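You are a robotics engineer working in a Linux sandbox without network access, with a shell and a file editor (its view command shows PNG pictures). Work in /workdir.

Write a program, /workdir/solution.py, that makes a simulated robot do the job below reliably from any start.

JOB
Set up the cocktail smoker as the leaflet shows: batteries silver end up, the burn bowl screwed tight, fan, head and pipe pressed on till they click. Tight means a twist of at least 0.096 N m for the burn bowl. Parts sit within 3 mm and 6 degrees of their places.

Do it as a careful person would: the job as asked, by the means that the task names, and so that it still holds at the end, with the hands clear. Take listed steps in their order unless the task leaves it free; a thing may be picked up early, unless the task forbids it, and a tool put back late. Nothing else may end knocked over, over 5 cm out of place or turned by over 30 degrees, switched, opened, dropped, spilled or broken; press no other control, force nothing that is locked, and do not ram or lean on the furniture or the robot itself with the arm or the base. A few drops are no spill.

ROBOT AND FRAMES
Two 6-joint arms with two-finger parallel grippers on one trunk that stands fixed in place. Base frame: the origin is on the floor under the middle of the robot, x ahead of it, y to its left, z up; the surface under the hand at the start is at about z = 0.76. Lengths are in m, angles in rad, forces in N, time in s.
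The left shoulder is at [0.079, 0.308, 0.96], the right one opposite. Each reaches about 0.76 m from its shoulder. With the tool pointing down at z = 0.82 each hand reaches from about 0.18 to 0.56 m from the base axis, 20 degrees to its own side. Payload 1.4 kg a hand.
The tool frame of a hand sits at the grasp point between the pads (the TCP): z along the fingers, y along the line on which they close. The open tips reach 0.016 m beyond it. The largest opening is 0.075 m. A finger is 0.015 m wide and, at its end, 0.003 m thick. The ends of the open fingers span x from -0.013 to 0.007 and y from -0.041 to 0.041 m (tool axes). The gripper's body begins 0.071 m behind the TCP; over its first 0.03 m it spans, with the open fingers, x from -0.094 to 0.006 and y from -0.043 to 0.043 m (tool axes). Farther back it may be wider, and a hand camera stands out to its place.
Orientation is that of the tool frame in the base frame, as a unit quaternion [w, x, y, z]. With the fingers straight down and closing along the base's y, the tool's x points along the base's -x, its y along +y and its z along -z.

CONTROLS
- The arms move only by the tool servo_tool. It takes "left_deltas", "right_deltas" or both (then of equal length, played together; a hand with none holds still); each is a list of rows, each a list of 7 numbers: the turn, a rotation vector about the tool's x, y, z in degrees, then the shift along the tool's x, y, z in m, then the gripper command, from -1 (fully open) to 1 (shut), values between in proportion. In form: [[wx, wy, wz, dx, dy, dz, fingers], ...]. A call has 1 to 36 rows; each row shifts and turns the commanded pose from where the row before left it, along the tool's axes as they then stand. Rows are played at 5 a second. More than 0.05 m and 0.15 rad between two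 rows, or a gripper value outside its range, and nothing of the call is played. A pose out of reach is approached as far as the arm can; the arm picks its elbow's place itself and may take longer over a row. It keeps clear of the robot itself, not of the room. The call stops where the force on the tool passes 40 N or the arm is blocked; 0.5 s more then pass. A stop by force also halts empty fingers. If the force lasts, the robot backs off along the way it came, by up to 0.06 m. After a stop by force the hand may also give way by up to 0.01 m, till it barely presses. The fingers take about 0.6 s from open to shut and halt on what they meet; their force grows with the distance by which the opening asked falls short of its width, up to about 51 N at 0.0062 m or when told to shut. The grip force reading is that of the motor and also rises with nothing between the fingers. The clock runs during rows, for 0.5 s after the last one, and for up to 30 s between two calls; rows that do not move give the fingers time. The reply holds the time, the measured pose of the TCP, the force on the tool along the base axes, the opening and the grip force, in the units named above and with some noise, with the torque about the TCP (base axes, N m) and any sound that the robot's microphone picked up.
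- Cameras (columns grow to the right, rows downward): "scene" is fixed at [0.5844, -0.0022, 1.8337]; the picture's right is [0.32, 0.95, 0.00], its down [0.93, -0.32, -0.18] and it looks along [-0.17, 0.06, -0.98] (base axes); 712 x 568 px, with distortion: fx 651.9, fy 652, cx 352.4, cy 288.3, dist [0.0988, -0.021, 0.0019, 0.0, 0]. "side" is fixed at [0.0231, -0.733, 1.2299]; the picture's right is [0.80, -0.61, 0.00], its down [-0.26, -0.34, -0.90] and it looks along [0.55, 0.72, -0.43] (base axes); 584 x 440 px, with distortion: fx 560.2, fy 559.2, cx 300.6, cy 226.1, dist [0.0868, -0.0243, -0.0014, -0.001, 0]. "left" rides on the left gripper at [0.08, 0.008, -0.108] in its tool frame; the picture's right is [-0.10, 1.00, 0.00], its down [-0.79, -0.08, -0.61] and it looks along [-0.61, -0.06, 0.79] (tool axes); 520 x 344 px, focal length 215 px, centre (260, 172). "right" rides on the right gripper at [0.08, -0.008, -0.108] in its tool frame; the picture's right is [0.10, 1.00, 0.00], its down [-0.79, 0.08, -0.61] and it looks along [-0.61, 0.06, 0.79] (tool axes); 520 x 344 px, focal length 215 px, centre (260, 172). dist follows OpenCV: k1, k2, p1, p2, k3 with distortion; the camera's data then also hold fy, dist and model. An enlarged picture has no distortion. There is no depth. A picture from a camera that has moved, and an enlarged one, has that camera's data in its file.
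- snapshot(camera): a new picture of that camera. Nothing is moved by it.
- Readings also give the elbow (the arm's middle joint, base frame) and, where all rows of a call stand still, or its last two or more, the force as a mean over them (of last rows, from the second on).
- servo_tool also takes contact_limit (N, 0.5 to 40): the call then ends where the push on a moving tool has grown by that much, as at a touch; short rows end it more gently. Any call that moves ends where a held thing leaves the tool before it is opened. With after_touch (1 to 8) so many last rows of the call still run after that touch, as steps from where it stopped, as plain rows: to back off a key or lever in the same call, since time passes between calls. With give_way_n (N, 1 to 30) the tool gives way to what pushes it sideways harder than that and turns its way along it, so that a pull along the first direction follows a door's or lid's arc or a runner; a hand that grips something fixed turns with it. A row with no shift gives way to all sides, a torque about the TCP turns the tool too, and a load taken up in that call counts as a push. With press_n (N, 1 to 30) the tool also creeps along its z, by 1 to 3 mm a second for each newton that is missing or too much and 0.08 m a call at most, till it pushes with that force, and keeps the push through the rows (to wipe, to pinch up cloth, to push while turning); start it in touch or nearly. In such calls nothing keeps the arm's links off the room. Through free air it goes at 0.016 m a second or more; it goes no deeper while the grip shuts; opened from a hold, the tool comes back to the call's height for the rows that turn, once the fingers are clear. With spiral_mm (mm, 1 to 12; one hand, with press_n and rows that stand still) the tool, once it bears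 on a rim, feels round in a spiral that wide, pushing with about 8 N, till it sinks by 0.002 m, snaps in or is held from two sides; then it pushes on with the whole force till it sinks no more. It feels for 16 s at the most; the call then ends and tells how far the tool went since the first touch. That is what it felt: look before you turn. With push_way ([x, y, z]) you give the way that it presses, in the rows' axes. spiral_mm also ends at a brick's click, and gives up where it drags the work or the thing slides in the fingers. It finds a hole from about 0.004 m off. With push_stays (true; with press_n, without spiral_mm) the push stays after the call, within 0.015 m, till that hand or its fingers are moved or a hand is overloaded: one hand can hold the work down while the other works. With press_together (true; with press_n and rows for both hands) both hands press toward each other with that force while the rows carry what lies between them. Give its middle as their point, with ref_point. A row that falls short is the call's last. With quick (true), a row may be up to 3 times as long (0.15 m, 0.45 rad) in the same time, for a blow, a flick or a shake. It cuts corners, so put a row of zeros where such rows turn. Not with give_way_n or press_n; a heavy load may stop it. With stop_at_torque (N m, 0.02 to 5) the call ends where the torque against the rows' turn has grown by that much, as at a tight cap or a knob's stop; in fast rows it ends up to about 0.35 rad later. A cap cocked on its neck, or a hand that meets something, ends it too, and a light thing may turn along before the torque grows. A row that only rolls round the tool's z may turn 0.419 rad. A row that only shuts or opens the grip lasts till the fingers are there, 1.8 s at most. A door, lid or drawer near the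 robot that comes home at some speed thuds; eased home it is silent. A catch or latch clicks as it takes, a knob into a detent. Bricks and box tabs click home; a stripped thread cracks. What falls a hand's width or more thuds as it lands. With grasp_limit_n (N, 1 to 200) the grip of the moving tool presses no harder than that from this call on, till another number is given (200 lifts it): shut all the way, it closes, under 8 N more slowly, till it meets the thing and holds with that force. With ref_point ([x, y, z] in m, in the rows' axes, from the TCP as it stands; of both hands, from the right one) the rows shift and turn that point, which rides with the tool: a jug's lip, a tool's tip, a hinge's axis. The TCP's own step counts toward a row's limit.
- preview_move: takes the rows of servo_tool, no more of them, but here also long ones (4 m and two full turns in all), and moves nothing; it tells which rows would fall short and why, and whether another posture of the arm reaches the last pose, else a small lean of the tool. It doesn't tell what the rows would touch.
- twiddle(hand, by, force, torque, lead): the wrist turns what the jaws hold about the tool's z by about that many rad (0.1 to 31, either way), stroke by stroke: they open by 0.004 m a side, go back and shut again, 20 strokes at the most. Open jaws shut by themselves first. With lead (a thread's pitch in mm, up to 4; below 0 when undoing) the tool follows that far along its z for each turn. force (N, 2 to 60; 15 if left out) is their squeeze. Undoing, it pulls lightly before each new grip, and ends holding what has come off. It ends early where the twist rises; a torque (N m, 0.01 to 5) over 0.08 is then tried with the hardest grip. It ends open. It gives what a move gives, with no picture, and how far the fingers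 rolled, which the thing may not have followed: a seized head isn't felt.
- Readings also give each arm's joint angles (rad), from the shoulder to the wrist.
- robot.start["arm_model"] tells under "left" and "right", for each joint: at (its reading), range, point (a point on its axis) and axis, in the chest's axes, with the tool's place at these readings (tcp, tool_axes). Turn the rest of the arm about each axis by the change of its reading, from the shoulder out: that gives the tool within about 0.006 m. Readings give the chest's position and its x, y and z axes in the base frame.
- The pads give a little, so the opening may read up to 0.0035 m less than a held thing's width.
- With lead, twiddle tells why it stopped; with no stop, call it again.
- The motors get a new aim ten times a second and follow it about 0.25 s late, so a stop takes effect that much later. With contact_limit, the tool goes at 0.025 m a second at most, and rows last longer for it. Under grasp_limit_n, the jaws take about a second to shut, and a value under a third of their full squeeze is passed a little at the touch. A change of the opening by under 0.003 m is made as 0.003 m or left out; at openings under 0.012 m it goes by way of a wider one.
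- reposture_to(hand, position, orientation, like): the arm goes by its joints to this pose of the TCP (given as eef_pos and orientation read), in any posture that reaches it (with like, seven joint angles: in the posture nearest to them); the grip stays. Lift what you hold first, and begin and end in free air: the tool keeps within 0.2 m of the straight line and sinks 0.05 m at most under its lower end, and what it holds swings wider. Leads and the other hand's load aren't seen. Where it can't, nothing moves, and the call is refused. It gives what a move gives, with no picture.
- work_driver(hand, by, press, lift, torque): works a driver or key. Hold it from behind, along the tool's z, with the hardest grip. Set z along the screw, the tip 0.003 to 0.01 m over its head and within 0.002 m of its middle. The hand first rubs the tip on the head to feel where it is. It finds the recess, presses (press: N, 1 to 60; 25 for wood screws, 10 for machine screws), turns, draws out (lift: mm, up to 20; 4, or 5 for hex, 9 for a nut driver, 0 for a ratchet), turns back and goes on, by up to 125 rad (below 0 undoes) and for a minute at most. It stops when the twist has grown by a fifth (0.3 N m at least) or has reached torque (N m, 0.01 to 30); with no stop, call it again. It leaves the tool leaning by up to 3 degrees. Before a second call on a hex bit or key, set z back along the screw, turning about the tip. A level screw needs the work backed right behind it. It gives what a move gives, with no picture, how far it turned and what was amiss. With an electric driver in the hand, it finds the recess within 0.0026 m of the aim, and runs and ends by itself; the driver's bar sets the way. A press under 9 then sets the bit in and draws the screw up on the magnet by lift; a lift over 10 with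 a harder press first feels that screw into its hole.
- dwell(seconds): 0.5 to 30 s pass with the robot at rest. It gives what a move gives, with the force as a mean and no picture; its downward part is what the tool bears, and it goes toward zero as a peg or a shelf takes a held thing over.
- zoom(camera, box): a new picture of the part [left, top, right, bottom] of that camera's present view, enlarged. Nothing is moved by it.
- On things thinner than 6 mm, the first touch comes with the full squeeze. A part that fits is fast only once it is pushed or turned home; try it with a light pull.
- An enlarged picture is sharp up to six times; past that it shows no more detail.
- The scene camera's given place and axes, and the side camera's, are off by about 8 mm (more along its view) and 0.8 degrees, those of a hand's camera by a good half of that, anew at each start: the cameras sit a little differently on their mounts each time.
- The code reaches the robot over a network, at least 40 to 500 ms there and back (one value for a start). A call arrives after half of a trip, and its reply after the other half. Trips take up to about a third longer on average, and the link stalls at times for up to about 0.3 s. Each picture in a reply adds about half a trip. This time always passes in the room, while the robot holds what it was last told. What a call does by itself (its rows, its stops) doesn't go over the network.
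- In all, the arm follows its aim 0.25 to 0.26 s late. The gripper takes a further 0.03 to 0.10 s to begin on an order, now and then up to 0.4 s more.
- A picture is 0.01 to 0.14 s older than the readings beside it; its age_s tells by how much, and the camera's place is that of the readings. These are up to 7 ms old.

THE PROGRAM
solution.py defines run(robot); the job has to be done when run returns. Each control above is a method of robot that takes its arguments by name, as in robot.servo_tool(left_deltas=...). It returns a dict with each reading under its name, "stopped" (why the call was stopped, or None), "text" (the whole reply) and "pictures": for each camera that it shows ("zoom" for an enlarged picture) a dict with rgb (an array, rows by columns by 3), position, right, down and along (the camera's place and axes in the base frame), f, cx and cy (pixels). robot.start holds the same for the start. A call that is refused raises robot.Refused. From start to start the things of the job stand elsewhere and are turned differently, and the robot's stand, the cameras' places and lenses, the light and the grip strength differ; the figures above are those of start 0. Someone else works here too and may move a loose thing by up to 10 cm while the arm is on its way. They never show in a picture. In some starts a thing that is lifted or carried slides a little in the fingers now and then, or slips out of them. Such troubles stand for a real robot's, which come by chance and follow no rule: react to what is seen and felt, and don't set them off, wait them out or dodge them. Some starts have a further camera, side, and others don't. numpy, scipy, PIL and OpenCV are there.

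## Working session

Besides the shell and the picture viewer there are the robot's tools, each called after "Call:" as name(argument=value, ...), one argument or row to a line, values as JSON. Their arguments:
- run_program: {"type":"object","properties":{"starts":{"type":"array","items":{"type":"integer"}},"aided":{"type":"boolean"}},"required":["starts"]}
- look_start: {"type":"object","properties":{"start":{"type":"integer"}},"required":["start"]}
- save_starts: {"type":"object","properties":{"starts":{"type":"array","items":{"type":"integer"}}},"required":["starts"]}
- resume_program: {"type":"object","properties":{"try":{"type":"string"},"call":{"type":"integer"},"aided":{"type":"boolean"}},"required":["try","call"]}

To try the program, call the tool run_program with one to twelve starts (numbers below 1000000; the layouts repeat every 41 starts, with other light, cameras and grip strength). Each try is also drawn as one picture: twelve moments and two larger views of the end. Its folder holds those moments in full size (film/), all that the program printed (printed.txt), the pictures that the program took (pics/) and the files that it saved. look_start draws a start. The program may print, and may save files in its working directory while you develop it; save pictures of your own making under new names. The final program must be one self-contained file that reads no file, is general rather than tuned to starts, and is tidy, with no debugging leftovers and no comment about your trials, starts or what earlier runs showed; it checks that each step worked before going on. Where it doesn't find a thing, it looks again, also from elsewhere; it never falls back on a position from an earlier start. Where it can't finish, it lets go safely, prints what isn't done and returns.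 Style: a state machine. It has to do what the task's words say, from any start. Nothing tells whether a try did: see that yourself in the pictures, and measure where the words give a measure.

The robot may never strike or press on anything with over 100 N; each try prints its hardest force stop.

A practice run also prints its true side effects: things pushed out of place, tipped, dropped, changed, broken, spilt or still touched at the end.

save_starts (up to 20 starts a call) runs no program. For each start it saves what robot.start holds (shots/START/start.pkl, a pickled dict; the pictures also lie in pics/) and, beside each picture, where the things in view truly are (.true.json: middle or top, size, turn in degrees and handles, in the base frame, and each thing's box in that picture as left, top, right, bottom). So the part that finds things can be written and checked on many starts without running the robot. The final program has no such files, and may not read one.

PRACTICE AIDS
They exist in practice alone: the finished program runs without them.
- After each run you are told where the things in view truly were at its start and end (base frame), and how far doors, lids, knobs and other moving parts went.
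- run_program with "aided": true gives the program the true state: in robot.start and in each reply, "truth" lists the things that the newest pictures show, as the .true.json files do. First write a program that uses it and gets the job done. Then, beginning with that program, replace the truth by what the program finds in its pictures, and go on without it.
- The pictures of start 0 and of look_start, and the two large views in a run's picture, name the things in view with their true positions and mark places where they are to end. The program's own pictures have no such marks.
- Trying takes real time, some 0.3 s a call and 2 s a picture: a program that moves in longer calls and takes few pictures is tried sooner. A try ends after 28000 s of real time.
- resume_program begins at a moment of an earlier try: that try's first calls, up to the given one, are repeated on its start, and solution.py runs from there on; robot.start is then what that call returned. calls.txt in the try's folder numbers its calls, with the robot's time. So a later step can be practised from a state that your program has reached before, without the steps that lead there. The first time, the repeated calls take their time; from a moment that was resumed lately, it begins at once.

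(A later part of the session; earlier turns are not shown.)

```bash
cd /workdir && ls && cat src/ORDER && wc -l src/*.py && cat src/job.py
```

```text
exp
old
pics
runs
shots
solution.py
src
start0
tmp
tools
head geom kin shape things match arm room sight plan job
  184 src/arm.py
   97 src/geom.py
   23 src/head.py
  522 src/job.py
   65 src/kin.py
  178 src/match.py
  155 src/plan.py
  100 src/room.py
  202 src/shape.py
  204 src/sight.py
  233 src/things.py
 1963 total


# ---------------------------------------------------------------- the job

TWIST = 0.16    # N m at which the bowl counts as tight, with room over the 0.096 that is asked for
HARDEST = 34    # N, short of the force that stops the arm


class State(Enum):
    CHOOSE = auto()
    FIND = auto()
    CALIBRATE = auto()
    APPROACH = auto()
    GRASP = auto()
    HAND_OVER = auto()
    CARRY = auto()
    ALIGN = auto()
    INSERT = auto()
    PRESS = auto()
    THREAD = auto()
    SCREW = auto()
    TIGHTEN = auto()
    RECENTRE = auto()
    RELEASE = auto()
    CHECK = auto()
    POKE = auto()
    LOST = auto()
    BACK_OFF = auto()
    PUT_DOWN = auto()
    GIVE_UP = auto()
    FINISH = auto()
    DONE = auto()


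class Job:
    """The state machine. Each state is the method of its name, which returns the next state."""

    def __init__(self, robot):
        self.link = Link(robot)
        self.arms = {hand: Arm(self.link, hand) for hand in SIDE}
        self.room = Room(self.arms)
        self.sight = Sight(self.link, self.room)
        self.places = self.room.places
        self.todo, self.untouched = list(PARTS), {"board", *PARTS}
        self.arm, self.plan, self.arc, self.twists, self.calibrated = self.arms["right"], Plan(), (0, 0), 0, False
        self.visits, self.failed, self.misses, self.clicked = Counter(), [], [], False

    def run(self, state=State.CHOOSE):
        while state is not State.DONE:
            self.visits[state] += 1
            if self.visits[state] > (40 if state in (State.SCREW, State.CHOOSE) else 12):
                state = State.GIVE_UP
            elif self.arm.load and self.arm.width < self.part.width / 2 and state is not State.FINISH:
                state = State.LOST
            try:
                state = getattr(self, state.name.lower())()
            except Slipped:
                state = State.LOST
            except (Blocked, self.link.robot.Refused):
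                state = State.BACK_OFF

    # ------------------------------------------------------------ what is known of the part in hand

    @property
    def name(self):
        return self.todo[0]

    @property
    def part(self):
        return PARTS[self.name]

    @property
    def shape(self):
        return SHAPES[self.name]

    @property
    def other(self):
        return next(arm for arm in self.arms.values() if arm is not self.arm)

    @property
    def goal(self):
        return self.places[self.part.base] @ shift(*self.part.seat)

    @property
    def held(self):
        return self.arm.tool @ self.arm.hold

    @property
    def height(self):
        """How far the held part is over its seat, in millimetres."""
        return (self.held[2, 3] - self.goal[2, 3]) / MM

    @property
    def missing(self):
        return [name for name in SEARCHES if name in ("board", *self.todo) and name not in (*self.places, self.arm.load)]

    def layouts(self, name):
        """The ways in which a thing may stand or lie, each with the poses of all that goes with it."""
        if name not in self.untouched:
            return [{name: rest} for rest in (UPRIGHT, *TUMBLED.get(name, ()))]
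        for holder, seats in HOLDERS.items():
            if name in seats:
                return [{holder: UPRIGHT, **{rider: at for rider, at in seats.items() if rider in self.untouched}}]
        return [{name: UPRIGHT}]

    def set_board(self, B):
        """Takes the board, with all that is on it, to stand at B."""
        self.places["board"] = pose(rz(yaw_of(B)), [*B[:2, 3], TABLE])
        self.places.setdefault("leaflet", self.places["board"])
        for name, part in PARTS.items():
            if name not in self.todo:
                self.places[name] = self.places[part.base] @ shift(*part.seat) @ shift(0, 0, -part.fall)

    def follow_board(self):
        """Takes the board's place from the working hand's camera, else from the other. Tells whether either sees it."""
        for arm in (self.arm, self.other):
            if self.sight.board_for(arm) is not None:
                self.set_board(self.sight.board_for(arm))
                return True
        return False

    def tool_for(self, P):
        """Tool pose that puts the held part at P; a round part may be turned in any way."""
        if not self.part.keyed:
            R = self.plan.put[:3, :3] @ self.arm.hold[:3, :3]
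            P = pose(R if self.name == "ice" else rot(np.cross(R[:, 2], P[:3, 2])) @ R, P[:3, 3])
        return P @ inv(self.arm.hold)

    def rise(self, T, P):
        """How far the tool at T has to draw back for its tips to pass over the part at P."""
        return apply(P, self.shape.points)[:, 2].max() - apply(T, TIP)[2] + 0.012

    def pivoted(self, *degrees):
        """The held part's pose, had it turned between the pads by each of these angles."""
        tool = self.arm.tool
        return [turned(self.held, rot(tool[:3, 1] * a), apply(tool, PAD)) for a in np.radians(degrees)]

    def sighted(self, arm, guesses, reach, slack):
        """Where this hand's camera has the part, or None."""
        view = self.sight.look(arm, apply(guesses[0], self.shape.points), reach)
        fit = self.sight.locate([view], self.name, guesses, reach, slack)
        return fit.pose if fit.support > 0.45 else None

    def measure(self, guesses, reach):
        """Where both hands' cameras have the part with respect to the board, or None."""
        fit = self.sight.locate(self.sight.views_of(self.name, guesses[0], reach), self.name, guesses, reach, 2)
        return fit.pose if fit.support > 0.42 else None

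    def offset(self):
        """Where the held part's foot is, in millimetres from its seat."""
        P = self.measure([self.held], 0.004)
        return (inv(self.goal) @ (self.held if P is None else P))[:3, 3] / MM

    # ------------------------------------------------------------ moves that several states make

    def close_on(self, arm, T, P):
        """Brings the open fingers to the tool pose T and shuts them on the part at P. Tells whether they hold it."""
        arm.glide(backed(T, 0.004), 0.3)
        arm.settle(backed(T, 0.004), PAD, 1.5 * MM)
        arm.glide(T, 0.1)
        if gap(arm.tool, T)[0] > 0.0045:
            return False
        arm.hold = inv(arm.tool) @ P
        arm.grip(0, self.part.squeeze)
        if -4 < arm.width - self.part.width < 2:
            return True
        arm.grip(self.part.width + 14)
        return False

    def let_go(self, P, by):
        """Opens the fingers by so many millimetres and draws them up off the part, which stays at P."""
        arm, self.places[self.name] = self.arm, P
        arm.unload()
        arm.grip(self.part.width + by)
        if arm.width < arm.opening - 1.5:
            arm.grip(arm.width - 3)
        arm.glide(backed(arm.tool, self.rise(arm.tool, P)), 0.25)

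    def bear_down(self, T, point, most):
        """Presses ever harder with a point of the tool, over the pose T, until the part is home."""
        arm, force = self.arm, 0

        def level():
            return moved(T, (arm.tool[2, 3] - T[2, 3]) * UP)

        while force < most and arm.lean(level(), point, np.minimum(force + np.array([1, 2, 3, 4, 4, 4]), most)):
            force = min(force + 4, most)
            if "snap" in arm.heard if self.part.clicks else force > 4 and arm.tool[2, 3] - T[2, 3] < -0.1 * force * MM:
                break
        self.clicked |= "snap" in arm.heard
        arm.lean(level(), point, np.linspace(0.8 * force, 0, int(force) // 4 + 2))
        arm.glide(moved(level(), 0.002 * UP), 0.1)

    def round_bowl(self, start, end, height=0.5):
        """Joint angles that swing the hand round the bowl's axis from one angle to another."""
        T, angles = self.tool_for(self.goal @ shift(0, 0, height)), np.linspace(start, end, int(abs(end - start) / 0.08) + 2)
        return [ik(self.arm.hand, turned(T, rz(angle), self.goal[:3, 3])) for angle in angles]

    def regrip(self, angle, squeeze):
        """Opens the fingers, swings them round the bowl and shuts them again. Tells whether they hold it."""
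        arm = self.arm
        arm.grip(self.part.width + 10)
        path = self.round_bowl(yaw_of(arm.tool @ inv(self.tool_for(self.goal))), angle)
        if gap(arm.tool, fk(arm.hand, path[0]))[0] > 0.008:
            return False
        arm.follow([arm.joints, *path], 1.3)
        arm.grip(0, squeeze)
        return abs(arm.width - self.part.width) < 2.5

    # ------------------------------------------------------------ states

    def choose(self):
        if not self.todo:
            return State.FINISH
        if "board" in self.missing or self.calibrated and self.name in self.missing:
            return State.FIND
        if not self.calibrated:
            return State.CALIBRATE
        if self.arm.load:
            return State.CARRY if self.plan.taker in (None, self.arm) else State.HAND_OVER
        return State.APPROACH

    def find(self):
        """Looks for all that is missing, from one place after another."""
        shunned = [p for p, q in combinations(self.misses, 2) if np.linalg.norm(p - q) < 0.02]
        for view in self.sight.overviews(self.arm):
            for name in self.missing:
                if name in self.missing:
                    found = self.sight.survey(view, self.layouts(name), shunned)
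                    self.places.update(found)
                    if "board" in found:
                        self.set_board(found["board"])
            if not self.missing or not self.calibrated and "board" in self.places:
                return State.CHOOSE
        hopeless = {"board", self.name} & set(self.missing) and not self.misses
        self.misses = []
        return State.GIVE_UP if hopeless else State.CHOOSE

    def calibrate(self):
        for arm in self.arms.values():
            if not self.sight.calibrate(arm):
                self.places.clear()
                return State.CHOOSE
            self.room.park(arm)
        self.calibrated = True
        return State.FIND if self.missing else State.CHOOSE

    def approach(self):
        """Plans the grips, and finds the part exactly on the way down to it."""
        self.plan = Planner(self.room, self.name, self.goal, self.failed).best()
        P, pick = self.places[self.name], self.plan.pick
        if self.plan.cost == np.inf:
            return State.LOST
        self.arm = arm = self.plan.arm
        if gap(self.other.tool, pick)[0] < 0.25:
            self.room.park(self.other)
        arm.opening, turns = min(self.part.width + 18, OPEN), self.part.keyed or abs(P[2, 2]) < 0.7
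        self.room.travel(arm, backed(pick, self.rise(pick, P) + 0.025))
        for reach in (0.02, 0.005):
            middle = apply(P, self.shape.middle)
            guesses = [turned(P, rz(a), middle) for a in ((0, np.pi) if turns and reach > 0.01 else (0,))]
            seen = self.sighted(arm, guesses, reach, 0.7 if self.name in self.untouched else 4)
            if seen is None:
                self.failed.append(pick)
                return State.LOST
            yaw, slide = yaw_of(seen @ inv(P)), apply(seen, self.shape.middle) - middle
            self.places[self.name] = P = moved(turned(P, rz(yaw), middle), slide)
            if abs(yaw) > 1:
                return State.APPROACH
            pick = moved(turned(pick, rz(yaw * turns), middle), slide)
            if reach > 0.01:
                arm.glide(backed(pick, self.rise(pick, P)), 0.5)
        self.plan = self.plan._replace(pick=pick)
        return State.GRASP

    def grasp(self):
        arm, P = self.arm, self.places[self.name]
        self.untouched.discard(self.name)
        if not self.close_on(arm, self.plan.pick, P):
            self.failed.append(self.plan.pick)
            arm.glide(backed(arm.tool, self.rise(arm.tool, P)), 0.3)
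            return State.APPROACH
        arm.load, arm.bare = self.name, arm.sag
        del self.places[self.name]
        T = moved(arm.tool, 0.03 * UP)
        arm.glide(T, 0.25)
        arm.weigh(T)
        return State.CHOOSE

    def hand_over(self):
        giver, taker, G = self.arm, self.plan.taker, self.plan.grip
        self.room.park(taker)
        self.room.travel(giver, self.plan.meeting @ inv(giver.hold))
        taker.opening, guesses = self.part.width + 14, self.pivoted(0, -8, 8, -18, 18)
        for reach, back in ((0.02, 60), (0.006, 30)):
            self.room.travel(taker, guesses[0] @ G @ shift(0, 0, -back), 0.015)
            guesses = [self.sighted(taker, guesses, reach, 3)]
            if guesses[0] is None:
                return State.PUT_DOWN
        P = guesses[0]
        giver.hold = inv(giver.tool) @ P
        if not self.close_on(taker, P @ G, P):
            taker.glide(taker.tool @ shift(0, 0, -40), 0.3)
            return State.HAND_OVER
        giver.unload()
        self.arm, taker.load, taker.bare = taker, self.name, taker.sag
        giver.grip(self.part.width + 14)
        giver.glide(giver.tool @ shift(0, 0, -50), 0.3)
        return State.CARRY

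    def carry(self):
        """Puts the free hand where its camera sees the part's place from the side, and brings the part over it."""
        watcher, target = self.other, self.goal[:3, 3] + 0.02 * UP
        swings = np.roll((25, 10, 0), 1 - self.visits[State.CARRY]) * -SIDE[watcher.hand]
        for swing, back in product(swings, (0.19, 0.24)):
            T = self.sight.vantage(watcher, target, 25, swing, back, 0.085)
            if T is not None:
                if gap(watcher.tool, T)[0] > 0.04 or watcher.width < OPEN - 5:
                    watcher.opening = OPEN
                    self.room.travel(watcher, T)
                break
        self.room.travel(self.arm, self.tool_for(self.goal @ shift(0, 0, self.part.sink + self.part.over)))
        self.sight.boards.clear()
        return State.ALIGN

    def align(self):
        """Measures the held part against the board, and corrects until it hangs just over its entry."""
        arm, was = self.arm, self.places["board"]
        if not self.follow_board():
            del self.places["board"]
            return State.FIND
        if gap(was, self.places["board"])[0] > 0.02:
            return State.CARRY
        entry = self.goal @ shift(0, 0, self.part.sink + 7)
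        for turn in range(5):
            P = self.measure([self.held], 0.005) if turn else None
            P = self.measure(self.pivoted(0, -8, 8), 0.01) if P is None else P
            if P is None:
                return State.CARRY if self.visits[State.CARRY] % 2 else State.PUT_DOWN
            arm.hold = inv(arm.tool) @ P
            T = self.tool_for(entry)
            if arm.slack(ik(arm.hand, T)) < 0.05:
                return State.PUT_DOWN
            if turn and np.linalg.norm((P - entry)[:2, 3]) < (0.6 + 0.2 * turn) * MM and gap(arm.tool, T)[1] < 0.025:
                break
            if gap(arm.tool, T)[0] > 0.005:
                arm.glide(T, 0.3)
            if not arm.settle(T, arm.hold[:3, 3], 0.8 * MM):
                arm.glide(moved(T, 0.012 * UP), 0.3)
        return State.INSERT

    def insert(self):
        """Lowers the part until it bears lightly, and lifts it again if it has met the entry's edge."""
        arm, part = self.arm, self.part
        arm.heard = ""
        arm.lower((self.height - max(part.sink - 6.5, 0)) * MM, 0.012, 0 if part.fall else 2)
        self.sight.boards.clear()
        if self.name == "bowl":
            return State.THREAD
        if self.height > max(part.sink - 2.5, 3):
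            off = self.offset()
            if off[2] > part.sink - 2 and np.hypot(*off[:2]) > 0.4 * self.visits[State.INSERT]:
                arm.glide(moved(arm.tool, 0.012 * UP), 0.2)
                return State.ALIGN
        if part.sink > 6.5:
            arm.glide(self.tool_for(self.goal), 0.12)
        return State.PRESS if part.push else State.RELEASE

    def press(self):
        self.bear_down(self.tool_for(self.goal), PAD, self.part.push)
        return State.RELEASE

    def thread(self):
        """Turns the bowl, bearing down lightly, so that its thread catches."""
        arm, gauge = self.arm, self.room.gauge(self.arm, self.part.width + 10)

        def free(angle):
            q = self.round_bowl(angle, angle)[0]
            return arm.slack(q) > 0.12 and gauge(fk(arm.hand, q)) > 0.003

        self.arc = [[0.2 * way, *takewhile(free, way * np.arange(0.3, 0.95, 0.1))][-1] for way in (1, -1)]
        arm.follow([arm.joints, *self.round_bowl(-0.1, self.arc[1], 5)], 0.6, force=2)
        if self.offset()[2] > 6.5:
            arm.follow(self.round_bowl(self.arc[1], 0, 8), 0.8)
            arm.glide(moved(arm.tool, 0.012 * UP), 0.2)
            return State.ALIGN
        self.places[self.name] = self.goal
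        arm.unload()
        return State.SCREW

    def screw(self):
        """One long stroke, with a grip so light that it slips before the thread can strip."""
        if not self.regrip(self.arc[0], 18):
            return State.RECENTRE
        return State.SCREW if self.arm.follow(self.round_bowl(*self.arc), 1.1, stop_at_torque=0.1) else State.TIGHTEN

    def tighten(self):
        """One short, firmer stroke. The bowl is tight once three in a row have met the twist."""
        angle = min(self.arc[0], 0.3)
        if not self.regrip(angle, 26):
            return State.RECENTRE
        self.arm.follow(self.round_bowl(angle, angle - 0.5), 0.8, stop_at_torque=TWIST)
        self.twists = self.twists + 1 if "torque" in (self.link.readings["stopped"] or "") else 0
        return (State.SCREW, State.TIGHTEN, State.TIGHTEN, State.RELEASE)[self.twists]

    def recentre(self):
        """Lifts the open fingers off the bowl and sets them round it anew."""
        arm, self.twists = self.arm, 0
        arm.grip(self.part.width + 18)
        arm.glide(moved(arm.tool, 0.025 * UP), 0.3)
        arm.glide(moved(self.tool_for(self.goal), 0.03 * UP), 0.6)
        self.follow_board()
        arm.glide(self.tool_for(self.goal), 0.3)
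        return State.SCREW

    def release(self):
        self.let_go(self.goal, 4 if self.part.fall else 8)
        return State.CHECK

    def check(self):
        """Measures the part in its place. If it stands proud it is pressed again; if it is askew it is set anew."""
        part = self.part
        self.arm.grip(OPEN)
        self.sight.boards.clear()
        seat = self.goal @ shift(0, 0, -part.fall)
        P = self.measure([seat], 0.008)
        if P is None:
            askew = [seat @ shift(0, 0, part.sink) @ pose(rot(0.3 * axis)) for axis in (0 * UP, *circle(1, 6)[0])]
            P = seat if self.clicked else self.measure(askew, 0.02)
        if P is None:
            return State.LOST
        x, y, z = (inv(seat) @ P)[:3, 3] / MM
        askew = np.hypot(x, y) > part.play or P[2, 2] < np.cos(0.09) and self.name != "ice"
        if self.name == "bowl":
            if z > part.play:
                return State.RECENTRE
        elif not self.clicked and (askew or z > (part.sink + 0.5 if part.crown else part.play)):
            self.places[self.name] = P
            return State.APPROACH
        elif part.crown and (z > part.play or part.clicks and not self.clicked and self.visits[State.POKE] < 3):
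            return State.POKE
        self.places[self.todo.pop(0)] = seat
        self.visits, self.failed, self.misses, self.clicked = Counter(), [], [], False
        return State.CHOOSE

    def poke(self):
        """Presses the part home with the tips of the shut fingers."""
        arm, part = self.arm, self.part
        self.follow_board()
        self.places[self.name] = self.goal
        crown = apply(self.goal, np.array(part.crown) * MM)
        tilts = np.radians(np.arange(10, 56, 5))
        tools = np.array([pose(tool_axes(bearing(arm.hand, crown), tilt), crown) @ pose(p=-TIP) for tilt in tilts])
        T = tools[(strain(arm, tools, 0.02) + 5 * tilts).argmin()]
        arm.opening, arm.heard = 0.0, ""
        self.room.travel(arm, moved(T, 0.03 * UP), 0.01)
        arm.glide(moved(T, 0.01 * UP), 0.3)
        arm.settle(moved(T, 0.01 * UP), TIP, MM)
        arm.lower(0.008, 0.012, 2)
        self.bear_down(T, TIP, HARDEST if part.push > 10 else 10)
        arm.glide(moved(arm.tool, 0.03 * UP), 0.3)
        return State.CHECK

    def lost(self):
        """The part isn't where it was thought to be, or has left the fingers."""
        arm, layout = self.arm, self.layouts(self.name)[0]
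        if arm.load:
            arm.unload()
            arm.glide(moved(arm.tool, 0.03 * UP), 0.5)
        if self.name in self.places:
            self.misses.append(apply(self.places[self.name], self.shape.middle))
        if len(self.misses) > 1:
            self.untouched.discard(self.name)
        for name in layout if self.name in self.untouched else [self.name]:
            self.places.pop(name, None)
        return State.FIND

    def back_off(self):
        """An arm was stopped on its way, so the things on the table are looked for anew."""
        for arm in self.arms.values():
            arm.glide(moved(arm.tool, 0.03 * UP + 0.03 * unit(shoulder(arm.hand) - arm.tool[:3, 3])), 0.4)
        for name in self.untouched & set(self.todo):
            for member in self.layouts(name)[0]:
                self.places.pop(member, None)
        return State.FIND

    def put_down(self):
        """Sets the held part on a free spot of the table, from where it can be gripped afresh."""
        arm, bodies = self.arm, self.room.bodies(self.arm).values()
        self.room.park(self.other)
        rests = [UPRIGHT] * (self.name != "pipe") + TUMBLED.get(self.name, [])
        spots = corners(np.arange(0.36, 0.53, 0.04), np.arange(-0.4, 0.41, 0.04), [TABLE])
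        reach = circle(np.linalg.norm(self.shape.box[1, :2]), 12)[0]
        rooms = [self.room.clearance(np.vstack([reach, reach / 2]) + spot + 0.008 * UP, bodies)
                 - 0.05 * np.linalg.norm(spot - arm.tool[:3, 3]) for spot in spots]
        places = np.array([pose(rz(yaw), spots[k]) @ rest for k in np.argsort(rooms)[-5:] for yaw in HEADINGS for rest in rests])
        costs = strain(arm, places @ inv(arm.hold), 0.03, self.room.gauge(arm, self.part.width + 10)) - 5 * places[:, 2, 2]
        P = places[costs.argmin()]
        self.room.travel(arm, moved(P @ inv(arm.hold), 0.02 * UP))
        arm.lower(self.held[2, 3] - P[2, 3], 0.02, 2)
        self.let_go(P, 10)
        return State.CHOOSE

    def give_up(self):
        if self.arm.load:
            with suppress(Slipped, Blocked, self.link.robot.Refused):
                self.put_down()
        return State.FINISH

    def finish(self):
        for arm in (self.arm, self.other):
            with suppress(Slipped, Blocked, self.link.robot.Refused):
                if not arm.load and arm.opening == 0:
                    arm.grip(arm.width + 10)
                    arm.glide(backed(arm.tool, 0.03), 0.3)
                self.room.park(arm)
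        print("Not done: " + ", ".join(self.todo) if self.todo else "The smoker is set up.")
        return State.DONE


def run(robot):
    Job(robot).run()
```

```bash
cd /workdir && cat src/plan.py && cat tools/mock.py
```

```text
# ---------------------------------------------------------------- grips

@dataclass(frozen=True)
class Part:
    """How a part is held and where it goes; lengths in millimetres, forces in newtons."""
    base: str           # what it goes on
    seat: tuple         # where its foot is let go, in the axes of the base
    sink: float         # how far it goes down once it has met the base
    width: float        # between the pads
    tips: float         # height of the fingertips over its foot
    push: float = 0     # the most that it is pressed with while it is held
    crown: tuple = ()   # where the fingertips can press on it
    clicks: bool = False
    keyed: bool = False
    axis: float = 0     # where it is gripped along its x
    spare: float = 0    # how far from its foot it is picked up if it has tumbled
    squeeze: float = 35
    over: float = 22    # how high over the entry it is carried in
    fall: float = 0     # how far it sinks once it is let go
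    play: float = 2.5   # how far aside it may end


PARTS = {
    "first battery": Part("board", (CELL_X, CELL_Y, 43.7), 32.7, 14.2, 36, 28, (0, 0, 50), spare=14),
    "second battery": Part("board", (CELL_X, -CELL_Y, 43.7), 32.7, 14.2, 36, 28, (0, 0, 50), spare=14),
    "fan": Part("board", (MOTOR_X, 0, 82), 9.5, 32, 2, 28, (0, 0, 13.8), clicks=True, spare=6, squeeze=45),
    "head": Part("board", (UNIT_X, 0, UNIT_TOP), 6, 18, 31.5, 24, (-2, 0, LID), clicks=True, keyed=True, axis=SOCKET_X,
                 squeeze=60),
    "bowl": Part("head", (STUD_X, 0, LID), 8.8, 26.9, 12, spare=17),
    "pellet": Part("bowl", (0, 0, 12), 14, 15.1, 18, 4, (0, 0, 29.7), spare=9, squeeze=20),
    "glass": Part("board", (RING_X, 0, DECK), 6.5, 57, 42, squeeze=20),
    "ice": Part("glass", (0, 0, 48.5), 0, 40, 11, squeeze=15, over=28, fall=38, play=8),
    "dome": Part("board", (RING_X, 0, DECK), 6.5, 24, 113.5, squeeze=45, over=75),
    "pipe": Part("head", (SOCKET_X - LEG_X, 0, 33), 12, 9.9, 0, 32, (41, 0, BAR_Z + 5), clicks=True, keyed=True,
                 squeeze=60),
}
Plan = namedtuple("Plan", "cost arm pick put taker meeting grip", defaults=(np.inf, *[None] * 6))
HEADINGS = np.radians(np.arange(0, 360, 10))


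def side_grip(point, heading, tilt):
    """Tool pose with a pad on each side of the upright through a point, the fingertips reaching down to it."""
    R = tool_axes(heading, tilt)
    return pose(R, point + (8 * np.cos(tilt) + 8.5 * np.sin(tilt)) * MM * UP - R @ PAD)


def bar_grip(along, lean, heading, tilt):
    """Tool pose, in the pipe's axes, across its bar: tilted along it and leaning about it."""
    return pose(rx(lean) @ tool_axes(heading, tilt), np.array([along, 0, BAR_Z]) * MM) @ shift(3, 0, -5)


def fitting_grips(name):
    """Rows of grips, in the part's axes, that can put it in place, and what each row costs.

    The grips of one row differ only by a turn of a round part about its axis.
    """
    part = PARTS[name]
    if name == "pipe":
        specs = corners((-30, 0, 30), np.radians(np.arange(-100, 101, 10)), (0, np.pi), np.radians(np.arange(-30, 46, 15)))
        costs = 4 * np.abs(specs[:, 1]) + 6 * np.abs(specs[:, 3]) + (30 - specs[:, 0]) / 6
        return np.array([[bar_grip(*spec)] for spec in specs]), costs
    tilts, point = np.radians(np.arange(0, 66, 5)), np.array([part.axis, 0, part.tips]) * MM
    grips = np.array([[side_grip(point, heading, tilt) for heading in HEADINGS] for tilt in tilts])
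    return (grips.reshape(-1, 1, 4, 4), np.repeat(5 * tilts, len(HEADINGS))) if part.keyed else (grips, 5 * tilts)


def rescue_grips(name, P):
    """Grips, in the part's axes, that take it up from the tumbled pose P, and what each costs."""
    axis, spots = P[:3, 2], [(0, 0, PARTS[name].spare)]
    if name == "pipe":
        axis, spots = P[:3, 0], [(-30, 0, BAR_Z), (0, 0, BAR_Z)]
    points = apply(P, np.array(spots) * MM)
    points[:, 2] = np.maximum(points[:, 2] - 0.009, apply(P, SHAPES[name].points)[:, 2].min() + MM)
    headings = HEADINGS if abs(axis[2]) > 0.7 else np.arctan2(axis[1], axis[0]) + np.array([0, np.pi])
    specs = list(product(points, headings, np.radians(np.arange(-20, 51, 10))))
    return inv(P) @ np.array([side_grip(*spec) for spec in specs]), np.array([3 * abs(spec[2]) for spec in specs])


def backed(T, by):
    """The tool pose drawn back upward, the pads staying in their planes."""
    return moved(T, by * unit(UP - T[2, 1] * T[:3, 1]))


def strain(arm, tools, lift=0.0, gauge=None):
    """How ill each of the tool poses suits the arm, given that it has to come down to them from lift above."""
    q = ik(arm.hand, tools)
    slack, above = arm.slack(q), arm.slack(ik(arm.hand, moved(tools, lift * UP)))
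    cost = 12 * np.maximum(0.5 - slack, 0) + 12 * np.maximum(0.3 - above, 0)
    cost += 0.3 * q[..., 5] ** 2 + 2 * (q[..., 4] - np.pi / 2) ** 2
    cost[np.minimum(slack, above) < 0.08] = np.inf
    if gauge:
        room = np.array([min(gauge(backed(T, by)) for by in (0, 0.015)) for T in tools[cost < np.inf]])
        cost[cost < np.inf] += np.maximum(0.008 - room, 0) / 0.003 + 20 * (room < 0.001)
    return cost


class Planner:
    """Chooses the arms and the grips that take a part from where it is to its goal."""

    def __init__(self, room, name, goal, failed):
        self.room, self.name, self.part, self.failed = room, name, PARTS[name], failed
        self.place, (self.grips, self.costs) = room.places[name], fitting_grips(name)
        self.puts = {}
        for arm in room.arms.values():
            gauge = room.gauge(arm, self.part.width + 5, [name, *["glass"] * (name == "ice")])
            costs = strain(arm, goal @ self.grips, (self.part.sink + self.part.over) * MM, gauge)
            self.puts[arm] = self.costs + costs.min(1), goal @ self.grips[range(len(costs)), costs.argmin(1)]

    def picking(self, arm, grips):
        """What it costs to pick the part up by each grip; those like one that has failed cost more."""
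        tools = self.place @ grips
        costs = strain(arm, tools, 0.05, self.room.gauge(arm, min(self.part.width + 14, OPEN)))
        for T in self.failed:
            costs += 3 * (np.abs((tools - T) * [1, 1, 1, 10]).max((-2, -1)) < 0.3)
        return costs

    def direct(self, arm):
        picks, (puts, tools) = self.picking(arm, self.grips), self.puts[arm]
        row = (picks.min(1) + puts).argmin()
        return Plan(picks[row].min() + puts[row], arm, self.place @ self.grips[row, picks[row].argmin()], tools[row])

    def relayed(self, giver, taker):
        """One hand picks the part up and passes it to the other, which turns it farther than one wrist can."""
        firsts, picks = (self.grips[:, 0], self.costs / 8) if upright(self.place) else rescue_grips(self.name, self.place)
        picks, (puts, tools) = picks + self.picking(giver, firsts), self.puts[taker]
        chosen = [k for k in picks.argsort()[:60] if picks[k] < 20]
        rows = [(row, G) for row in puts.argsort() if puts[row] < 30 for G in self.grips[row, ::3]][:60]
        if not chosen or not rows:
            return Plan()
        turns = np.radians(corners(range(0, 360, 15), range(0, 121, 30), range(0, 360, 30)))
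        middle = pose(p=-SHAPES[self.name].middle)
        meetings = np.array([pose(rz(a) @ ry(b) @ rz(c), [0.33, 0, 0.96]) @ middle for a, b, c in turns])
        gives = np.array([picks[k] + strain(giver, meetings @ firsts[k]) + turns[:, 1] for k in chosen])
        takes = np.array([puts[row] + strain(taker, meetings @ G, 0.02) for row, G in rows])
        totals = np.array([(give + takes).min(1) for give in gives])
        best, width = Plan(), round(self.part.width + 14)
        for a, b in zip(*np.unravel_index(totals.argsort(None), totals.shape)):
            if totals[a, b] >= best.cost:
                break
            first, (row, second) = firsts[chosen[a]], rows[b]
            room = min(self.room.clearance(apply(one, hand_skin(width)), [(hand_shape(width), other)])
                       for one, other in permutations((first, second)))
            cost = totals[a, b] + max(0.02 - room, 0) / 0.003
            if room > 0.004 and cost < best.cost:
                best = Plan(cost, giver, self.place @ first, tools[row], taker, meetings[(gives[a] + takes[b]).argmin()], second)
        return best

    def best(self):
        arms = self.room.arms.values()
        plans = [self.direct(arm) for arm in arms] if upright(self.place) else []
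        if not plans or self.name == "pipe":
            plans += [self.relayed(*pair) for pair in permutations(arms)]
        return min(plans, key=lambda plan: plan.cost)
# kinematic mock for exercising the state logic: python tools/mock.py START [drop:name noclick ...]
import sys
ARGS=sys.argv[2:];K=int(sys.argv[1]);__name__='x'
exec(open('/workdir/tmp/t6.py').read())
TRUE=dict(mkjob(K).places);rng=np.random.default_rng(K)
class Mock:
    class Refused(Exception): pass
    def __init__(s):
        s.start=pickle.load(open(f'/workdir/shots/{K}/start.pkl','rb'));s.r={k:v for k,v in s.start.items() if k!='pictures'};s.held={};s.turn=0;s.drops=[a[5:] for a in ARGS if a.startswith('drop:')];s.pics=0
    def T(s,h):
        w,x,y,z=s.r[h+'_orientation'];return pose(Rotation.from_quat([x,y,z,w]).as_matrix(),s.r[h+'_eef_pos'])
    def servo_tool(s,left_deltas=None,right_deltas=None,**o):
        h='left' if left_deltas else 'right';rows=left_deltas or right_deltas;arm=J.arms[h]
        T=arm.command
        for r in rows:
            assert np.linalg.norm(r[3:6])<=.05 and np.linalg.norm(np.radians(r[:3]))<=.15
            T=T@pose(rot(np.radians(r[:3])),r[3:6])
        if hasattr(s,'cont'): T=s.cont@inv(arm.command)@T;del s.cont
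        if len(rows)==36: s.cont=T
        s.r=dict(s.r,stopped=None,text='');s.r['t']+=.2*len(rows)+.8
        if STATE in('press','poke') and len(rows)==6:
            if 'noclick' not in ARGS or STATE=='poke': s.r['text']='heard: snap' if J.part.clicks else ''
            return s.r
        T=fk(h,ik(h,T)-arm.way*FRICTION-arm.sag)
        x,y,z,w=Rotation.from_matrix(T[:3,:3]).as_quat();s.r[h+'_orientation']=[w,x,y,z];s.r[h+'_eef_pos']=T[:3,3]
        ask=(1-rows[-1][6])/2*75
        if h in s.held:
            n,G=s.held[h];TRUE[n]=T@G
            if ask>0:
                del s.held[h]
                if n=='ice' and STATE=='release': TRUE[n]=TRUE[n]@shift(0,0,-38)
            elif STATE=='carry' and n.split()[0] in s.drops:
                s.drops.remove(n.split()[0]);del s.held[h];rests=TUMBLED.get(n,[UPRIGHT])
                while 1:
                    P=pose(rz(rng.uniform(0,7)),[rng.uniform(.38,.58),rng.uniform(.15,.4)*SIDE[h],TABLE])@rests[rng.integers(len(rests))]
                    if J.room.clearance(apply(P,SHAPES[n].points),[(SHAPES[m],B) for m,B in J.places.items()])>.005: break
                TRUE[n]=P;s.r['stopped']='the held thing left the tool';print('   dropped',P[:3,3],P[:3,2])
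        elif ask==0 and J.todo and STATE!='poke' and STATE in('grasp','hand_over','screw','tighten'): s.held[h]=J.name,inv(T)@TRUE[J.name]
        s.r[h+'_grip_width']=(PARTS[s.held[h][0]].width-1 if h in s.held else ask)*MM
        if 'stop_at_torque' in o:
            s.turn+=1
            if s.turn>8: s.r['stopped']='the torque grew'
        return s.r
def ov(s,eye,n): R.pics+=n*n
Sight.overview=ov
Sight.look=lambda s,*a:setattr(R,'pics',R.pics+1)
Sight.survey=lambda s,view,layouts,sh:{n:TRUE[n] for n in layouts[0]}
Sight.calibrate=lambda s,arm:True
Sight.board_for=lambda s,arm:TRUE['board']
Sight.views_of=lambda s,*a:setattr(R,'pics',R.pics+6)
Sight.locate=lambda s,views,name,g,reach,slack:Fit(TRUE[name],None,float(gap(TRUE[name],g[0])[0]<reach+.02 and not('blind:'+name.split()[0] in ARGS and STATE=='align')),0,0)
STATE=''
def wrap_state(n):
    f=getattr(Job,n)
    def g(j):
        global STATE
        STATE=n;r=f(j)
        if n=='approach': p=j.plan;print('\n%s t=%.0f'%(j.name,R.r['t']),p.arm and (p.arm.hand,'%.1f'%p.cost,ht(p.pick),ht(p.put)),p.taker and (ht(p.meeting@inv(j.places[j.name])@p.pick),ht(p.meeting@p.grip)),end=': ')
        if n!='choose': print(n,end=' ',flush=True)
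        return r
    setattr(Job,n,g)
for st in State:
    if hasattr(Job,st.name.lower()): wrap_state(st.name.lower())
_route=Room.route
def route(s,arm,goal,margin):
    path=_route(s,arm,goal,margin);pts=hand_skin(round(min(arm.width,arm.opening) if not arm.load else arm.width))
    if arm.load: pts=np.vstack([pts,apply(arm.hold,SHAPES[arm.load].points)])
    b=list(s.bodies(arm).values());c=[s.clearance(apply(fk(arm.hand,q),pts),b) for q in path]
    if min(c)<.008: print('[tight %s %.0f at %d/%d]'%(arm.hand,min(c)*1e3,np.argmin(c),len(c)),end=' ')
    return path
Room.route=route
R=Mock();J=Job(R);t0=time.time();J.run();print(R.r['t'],R.pics,'cpu',time.time()-t0)
```

```bash
cd /workdir && cat src/arm.py
```

```text
# ---------------------------------------------------------------- one arm

STIFFNESS = np.array([80.0, 80.0, 80.0, 14.0, 10.0, 10.0])
FRICTION = np.array([5.0, 14.0, 6.5, 4.0, 5.5, 4.5]) * 1e-3
OPEN = 75.0
PAD, TIP = np.array([[-2, 0, 8], [5.5, 0, 16]]) * MM


class Slipped(Exception):
    """A held part has left the fingers."""


class Blocked(Exception):
    """An arm has met something on its way."""


class Link:
    """The robot and its latest readings."""

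    def __init__(self, robot):
        self.robot, self.readings = robot, robot.start


class Eye:
    """One of the robot's cameras."""

    def __init__(self, link, name):
        self.link, self.name = link, name
        picture = link.robot.start["pictures"][name]
        self.mount, self.frame = camera_pose(picture), np.array(picture["rgb"].shape[1::-1])
        self.f, self.centre = picture["f"], np.array([picture["cx"], picture["cy"]])

    @property
    def camera(self):
        return self.mount

    def picture(self, box=None):
        if box is None:
            return self.link.robot.snapshot(camera=self.name)["pictures"][self.name]
        return self.link.robot.zoom(camera=self.name, box=[float(v) for v in box])["pictures"]["zoom"]


class Arm(Eye):
    """One arm. Joint angles and poses are the true ones: the readings corrected by the calibration.

    A joint comes to rest short of its aim by its friction, and off it by its sag; aims allow for both.
    """

    def __init__(self, link, hand):
        super().__init__(link, hand)
        self.hand = hand
        self.command, self.aimed, self.opening = self.read_pose(), ik(hand, self.read_pose()), OPEN
        self.offsets, self.sag, self.bare, self.way = np.zeros((4, 6))
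        self.mount = self.given_mount = inv(self.read_pose()) @ self.mount
        self.heard, self.load, self.hold = "", None, np.eye(4)

    def read(self, name):
        return self.link.readings[f"{self.hand}_{name}"]

    def read_pose(self):
        w, x, y, z = self.read("orientation")
        return pose(Rotation.from_quat([x, y, z, w]).as_matrix(), self.read("eef_pos"))

    @property
    def joints(self):
        return ik(self.hand, self.read_pose()) + self.offsets

    @property
    def tool(self):
        return fk(self.hand, self.joints)

    @property
    def camera(self):
        return self.tool @ self.mount

    @property
    def width(self):
        return self.read("grip_width") / MM

    def slack(self, q):
        """How far the joints are from their nearest limit, in rad; 0.08 m of reach to spare count as one."""
        read = q - self.offsets
        spare = (UPPER + FORE) * (1 - np.cos(np.maximum(np.minimum(q, read)[..., 2] - FORE_BEND, 0) / 2))
        return np.minimum(np.minimum(read - Q_MIN, Q_MAX - read).min(-1), spare / 0.08)

    def aim(self, q, force=0.0, point=np.zeros(3)):
        """The aim at which the joints rest at q while a point of the tool bears down with force."""
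        aim = q - self.offsets + self.sag + self.way * FRICTION
        if force:
            lever = fk(self.hand, q)[:3, :3] @ point
            aim = aim + force * jacobian(self.hand, q).T @ np.r_[-UP, np.cross(lever, -UP)] / STIFFNESS
        return aim

    def play(self, aims, **options):
        """Sends joint aims as rows, rounded as the robot takes them. Tells whether all of them were played."""
        command, rows = self.command, []
        for aim in aims:
            start, end = command, fk(self.hand, np.clip(aim, Q_MIN + 0.02, Q_MAX - 0.01))
            far, turn = gap(start, end)
            count = int(max(far / 0.045, turn / 0.14)) + 1
            for k in range(count):
                step = untwist(inv(command) @ between(start, end, (k + 1) / count))
                turn, slide = np.round(np.degrees(step[:3]), 2), np.round(step[3:], 4)
                rows.append([*turn.tolist(), *slide.tolist(), float(1 - 2 * self.opening / OPEN)])
                command = command @ pose(rot(np.radians(turn)), slide)
        for first in range(0, len(rows), 36):
            reply = self.link.robot.servo_tool(**{self.hand + "_deltas": rows[first:first + 36]}, **options)
            self.link.readings = reply
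            self.heard += " ".join(line for line in reply["text"].splitlines() if line.startswith("heard"))
            if reply["stopped"]:
                self.command, self.aimed, self.way = self.read_pose(), self.joints - self.offsets, np.zeros(6)
                if self.load and "left the tool" in reply["stopped"]:
                    raise Slipped
                return False
        self.command, self.aimed = command, aims[-1]
        return True

    def follow(self, path, pace=1.0, force=0.0, **options):
        """Goes through the joint angles in path, easing in and out; pace 1 is 0.15 m or 0.5 rad a second."""
        path = np.array(path)
        tools = [fk(self.hand, q) for q in path]
        steps = [max(gap(a, b)[0] / 0.03, gap(a, b)[1] / 0.1, 1e-6) / pace for a, b in zip(tools, tools[1:])]
        length = np.r_[0, np.cumsum(steps)]
        count = int(length[-1]) + 3
        done = np.cumsum(np.minimum(np.minimum(np.arange(count) + 1, count - np.arange(count)), 2.5))
        points = np.array([np.interp(np.r_[0, done] / done[-1] * length[-1], length, joint) for joint in path.T]).T
        aims, turning = [], points[0].copy()
        for q in points[1:]:
            goes = np.abs(q - turning) > 0.001
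            self.way = np.where(goes, np.sign(q - turning), self.way)
            turning = np.where(goes, q, turning)
            aims.append(self.aim(q, force, PAD))
        return self.play(aims + aims[-1:], **options)

    def line(self, start, end):
        far, turn = gap(start, end)
        return [ik(self.hand, between(start, end, part)) for part in np.linspace(0, 1, int(max(far / 0.01, turn / 0.05)) + 2)]

    def glide(self, T, pace=1.0, **options):
        """Takes the tool to T in a straight line."""
        return self.follow(self.line(self.tool, T), pace, **options)

    def settle(self, T, point, within):
        """Brings a point of the tool to where T puts it, with every joint's friction taken up for going on down."""
        goal, sag = ik(self.hand, T), self.sag
        trend = ik(self.hand, moved(T, -0.01 * UP)) - goal
        self.way = np.where(np.abs(trend) > 0.002, np.sign(trend), np.where(self.way == 0, 1, self.way))
        back = self.way * (2 * FRICTION + 0.006)
        for _ in range(3):
            self.play([self.aim(goal) - back * part for part in (1, 1, 0.4, 0.15, 0, 0)])
            miss = np.linalg.norm((apply(T, point) - apply(self.tool, point)) * [1, 1, 0.6])
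            self.sag = self.sag + np.clip(goal - self.joints, -0.012, 0.012) * np.clip(miss / 0.004, 0.4, 0.9)
            if miss < within:
                break
        if miss > 0.003:
            self.sag = sag
        return miss <= 0.003

    def lower(self, by, speed, force=0.0):
        """Goes straight down from where it is, at speed in m a second, and ends bearing down with force."""
        start, aim = self.tool, self.aimed - self.aim(self.joints)
        depths = np.linspace(0, by, int(by / speed / 0.2) + 2)[1:]
        steps = [(ik(self.hand, moved(start, -depth * UP)), 0.0) for depth in depths]
        steps += [(steps[-1][0], force * part) for part in (0.5, 1, 1, 1)]
        return self.play([aim + self.aim(q, load, PAD) for q, load in steps])

    def weigh(self, T):
        """Allows for the weight of a load that has just been lifted to T."""
        if T[2, 3] - self.tool[2, 3] > 0.003:
            self.sag = self.sag + 0.8 * np.clip(ik(self.hand, T) - self.joints, -0.04, 0.04) * [0, 1, 1, 1, 1, 0]

    def unload(self):
        self.load, self.sag = None, self.bare

    def lean(self, T, point, forces):
        """Keeps the tool at T while a point of it bears down with each of the forces in turn."""
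        return self.play([self.aim(ik(self.hand, T), force, point) for force in forces])

    def grip(self, opening, force=200.0):
        """Sets the fingers' opening in millimetres, with no more squeeze than force."""
        self.opening = float(np.clip(opening, 0, OPEN))
        return self.play([self.aimed] * 3, grasp_limit_n=float(force))
```

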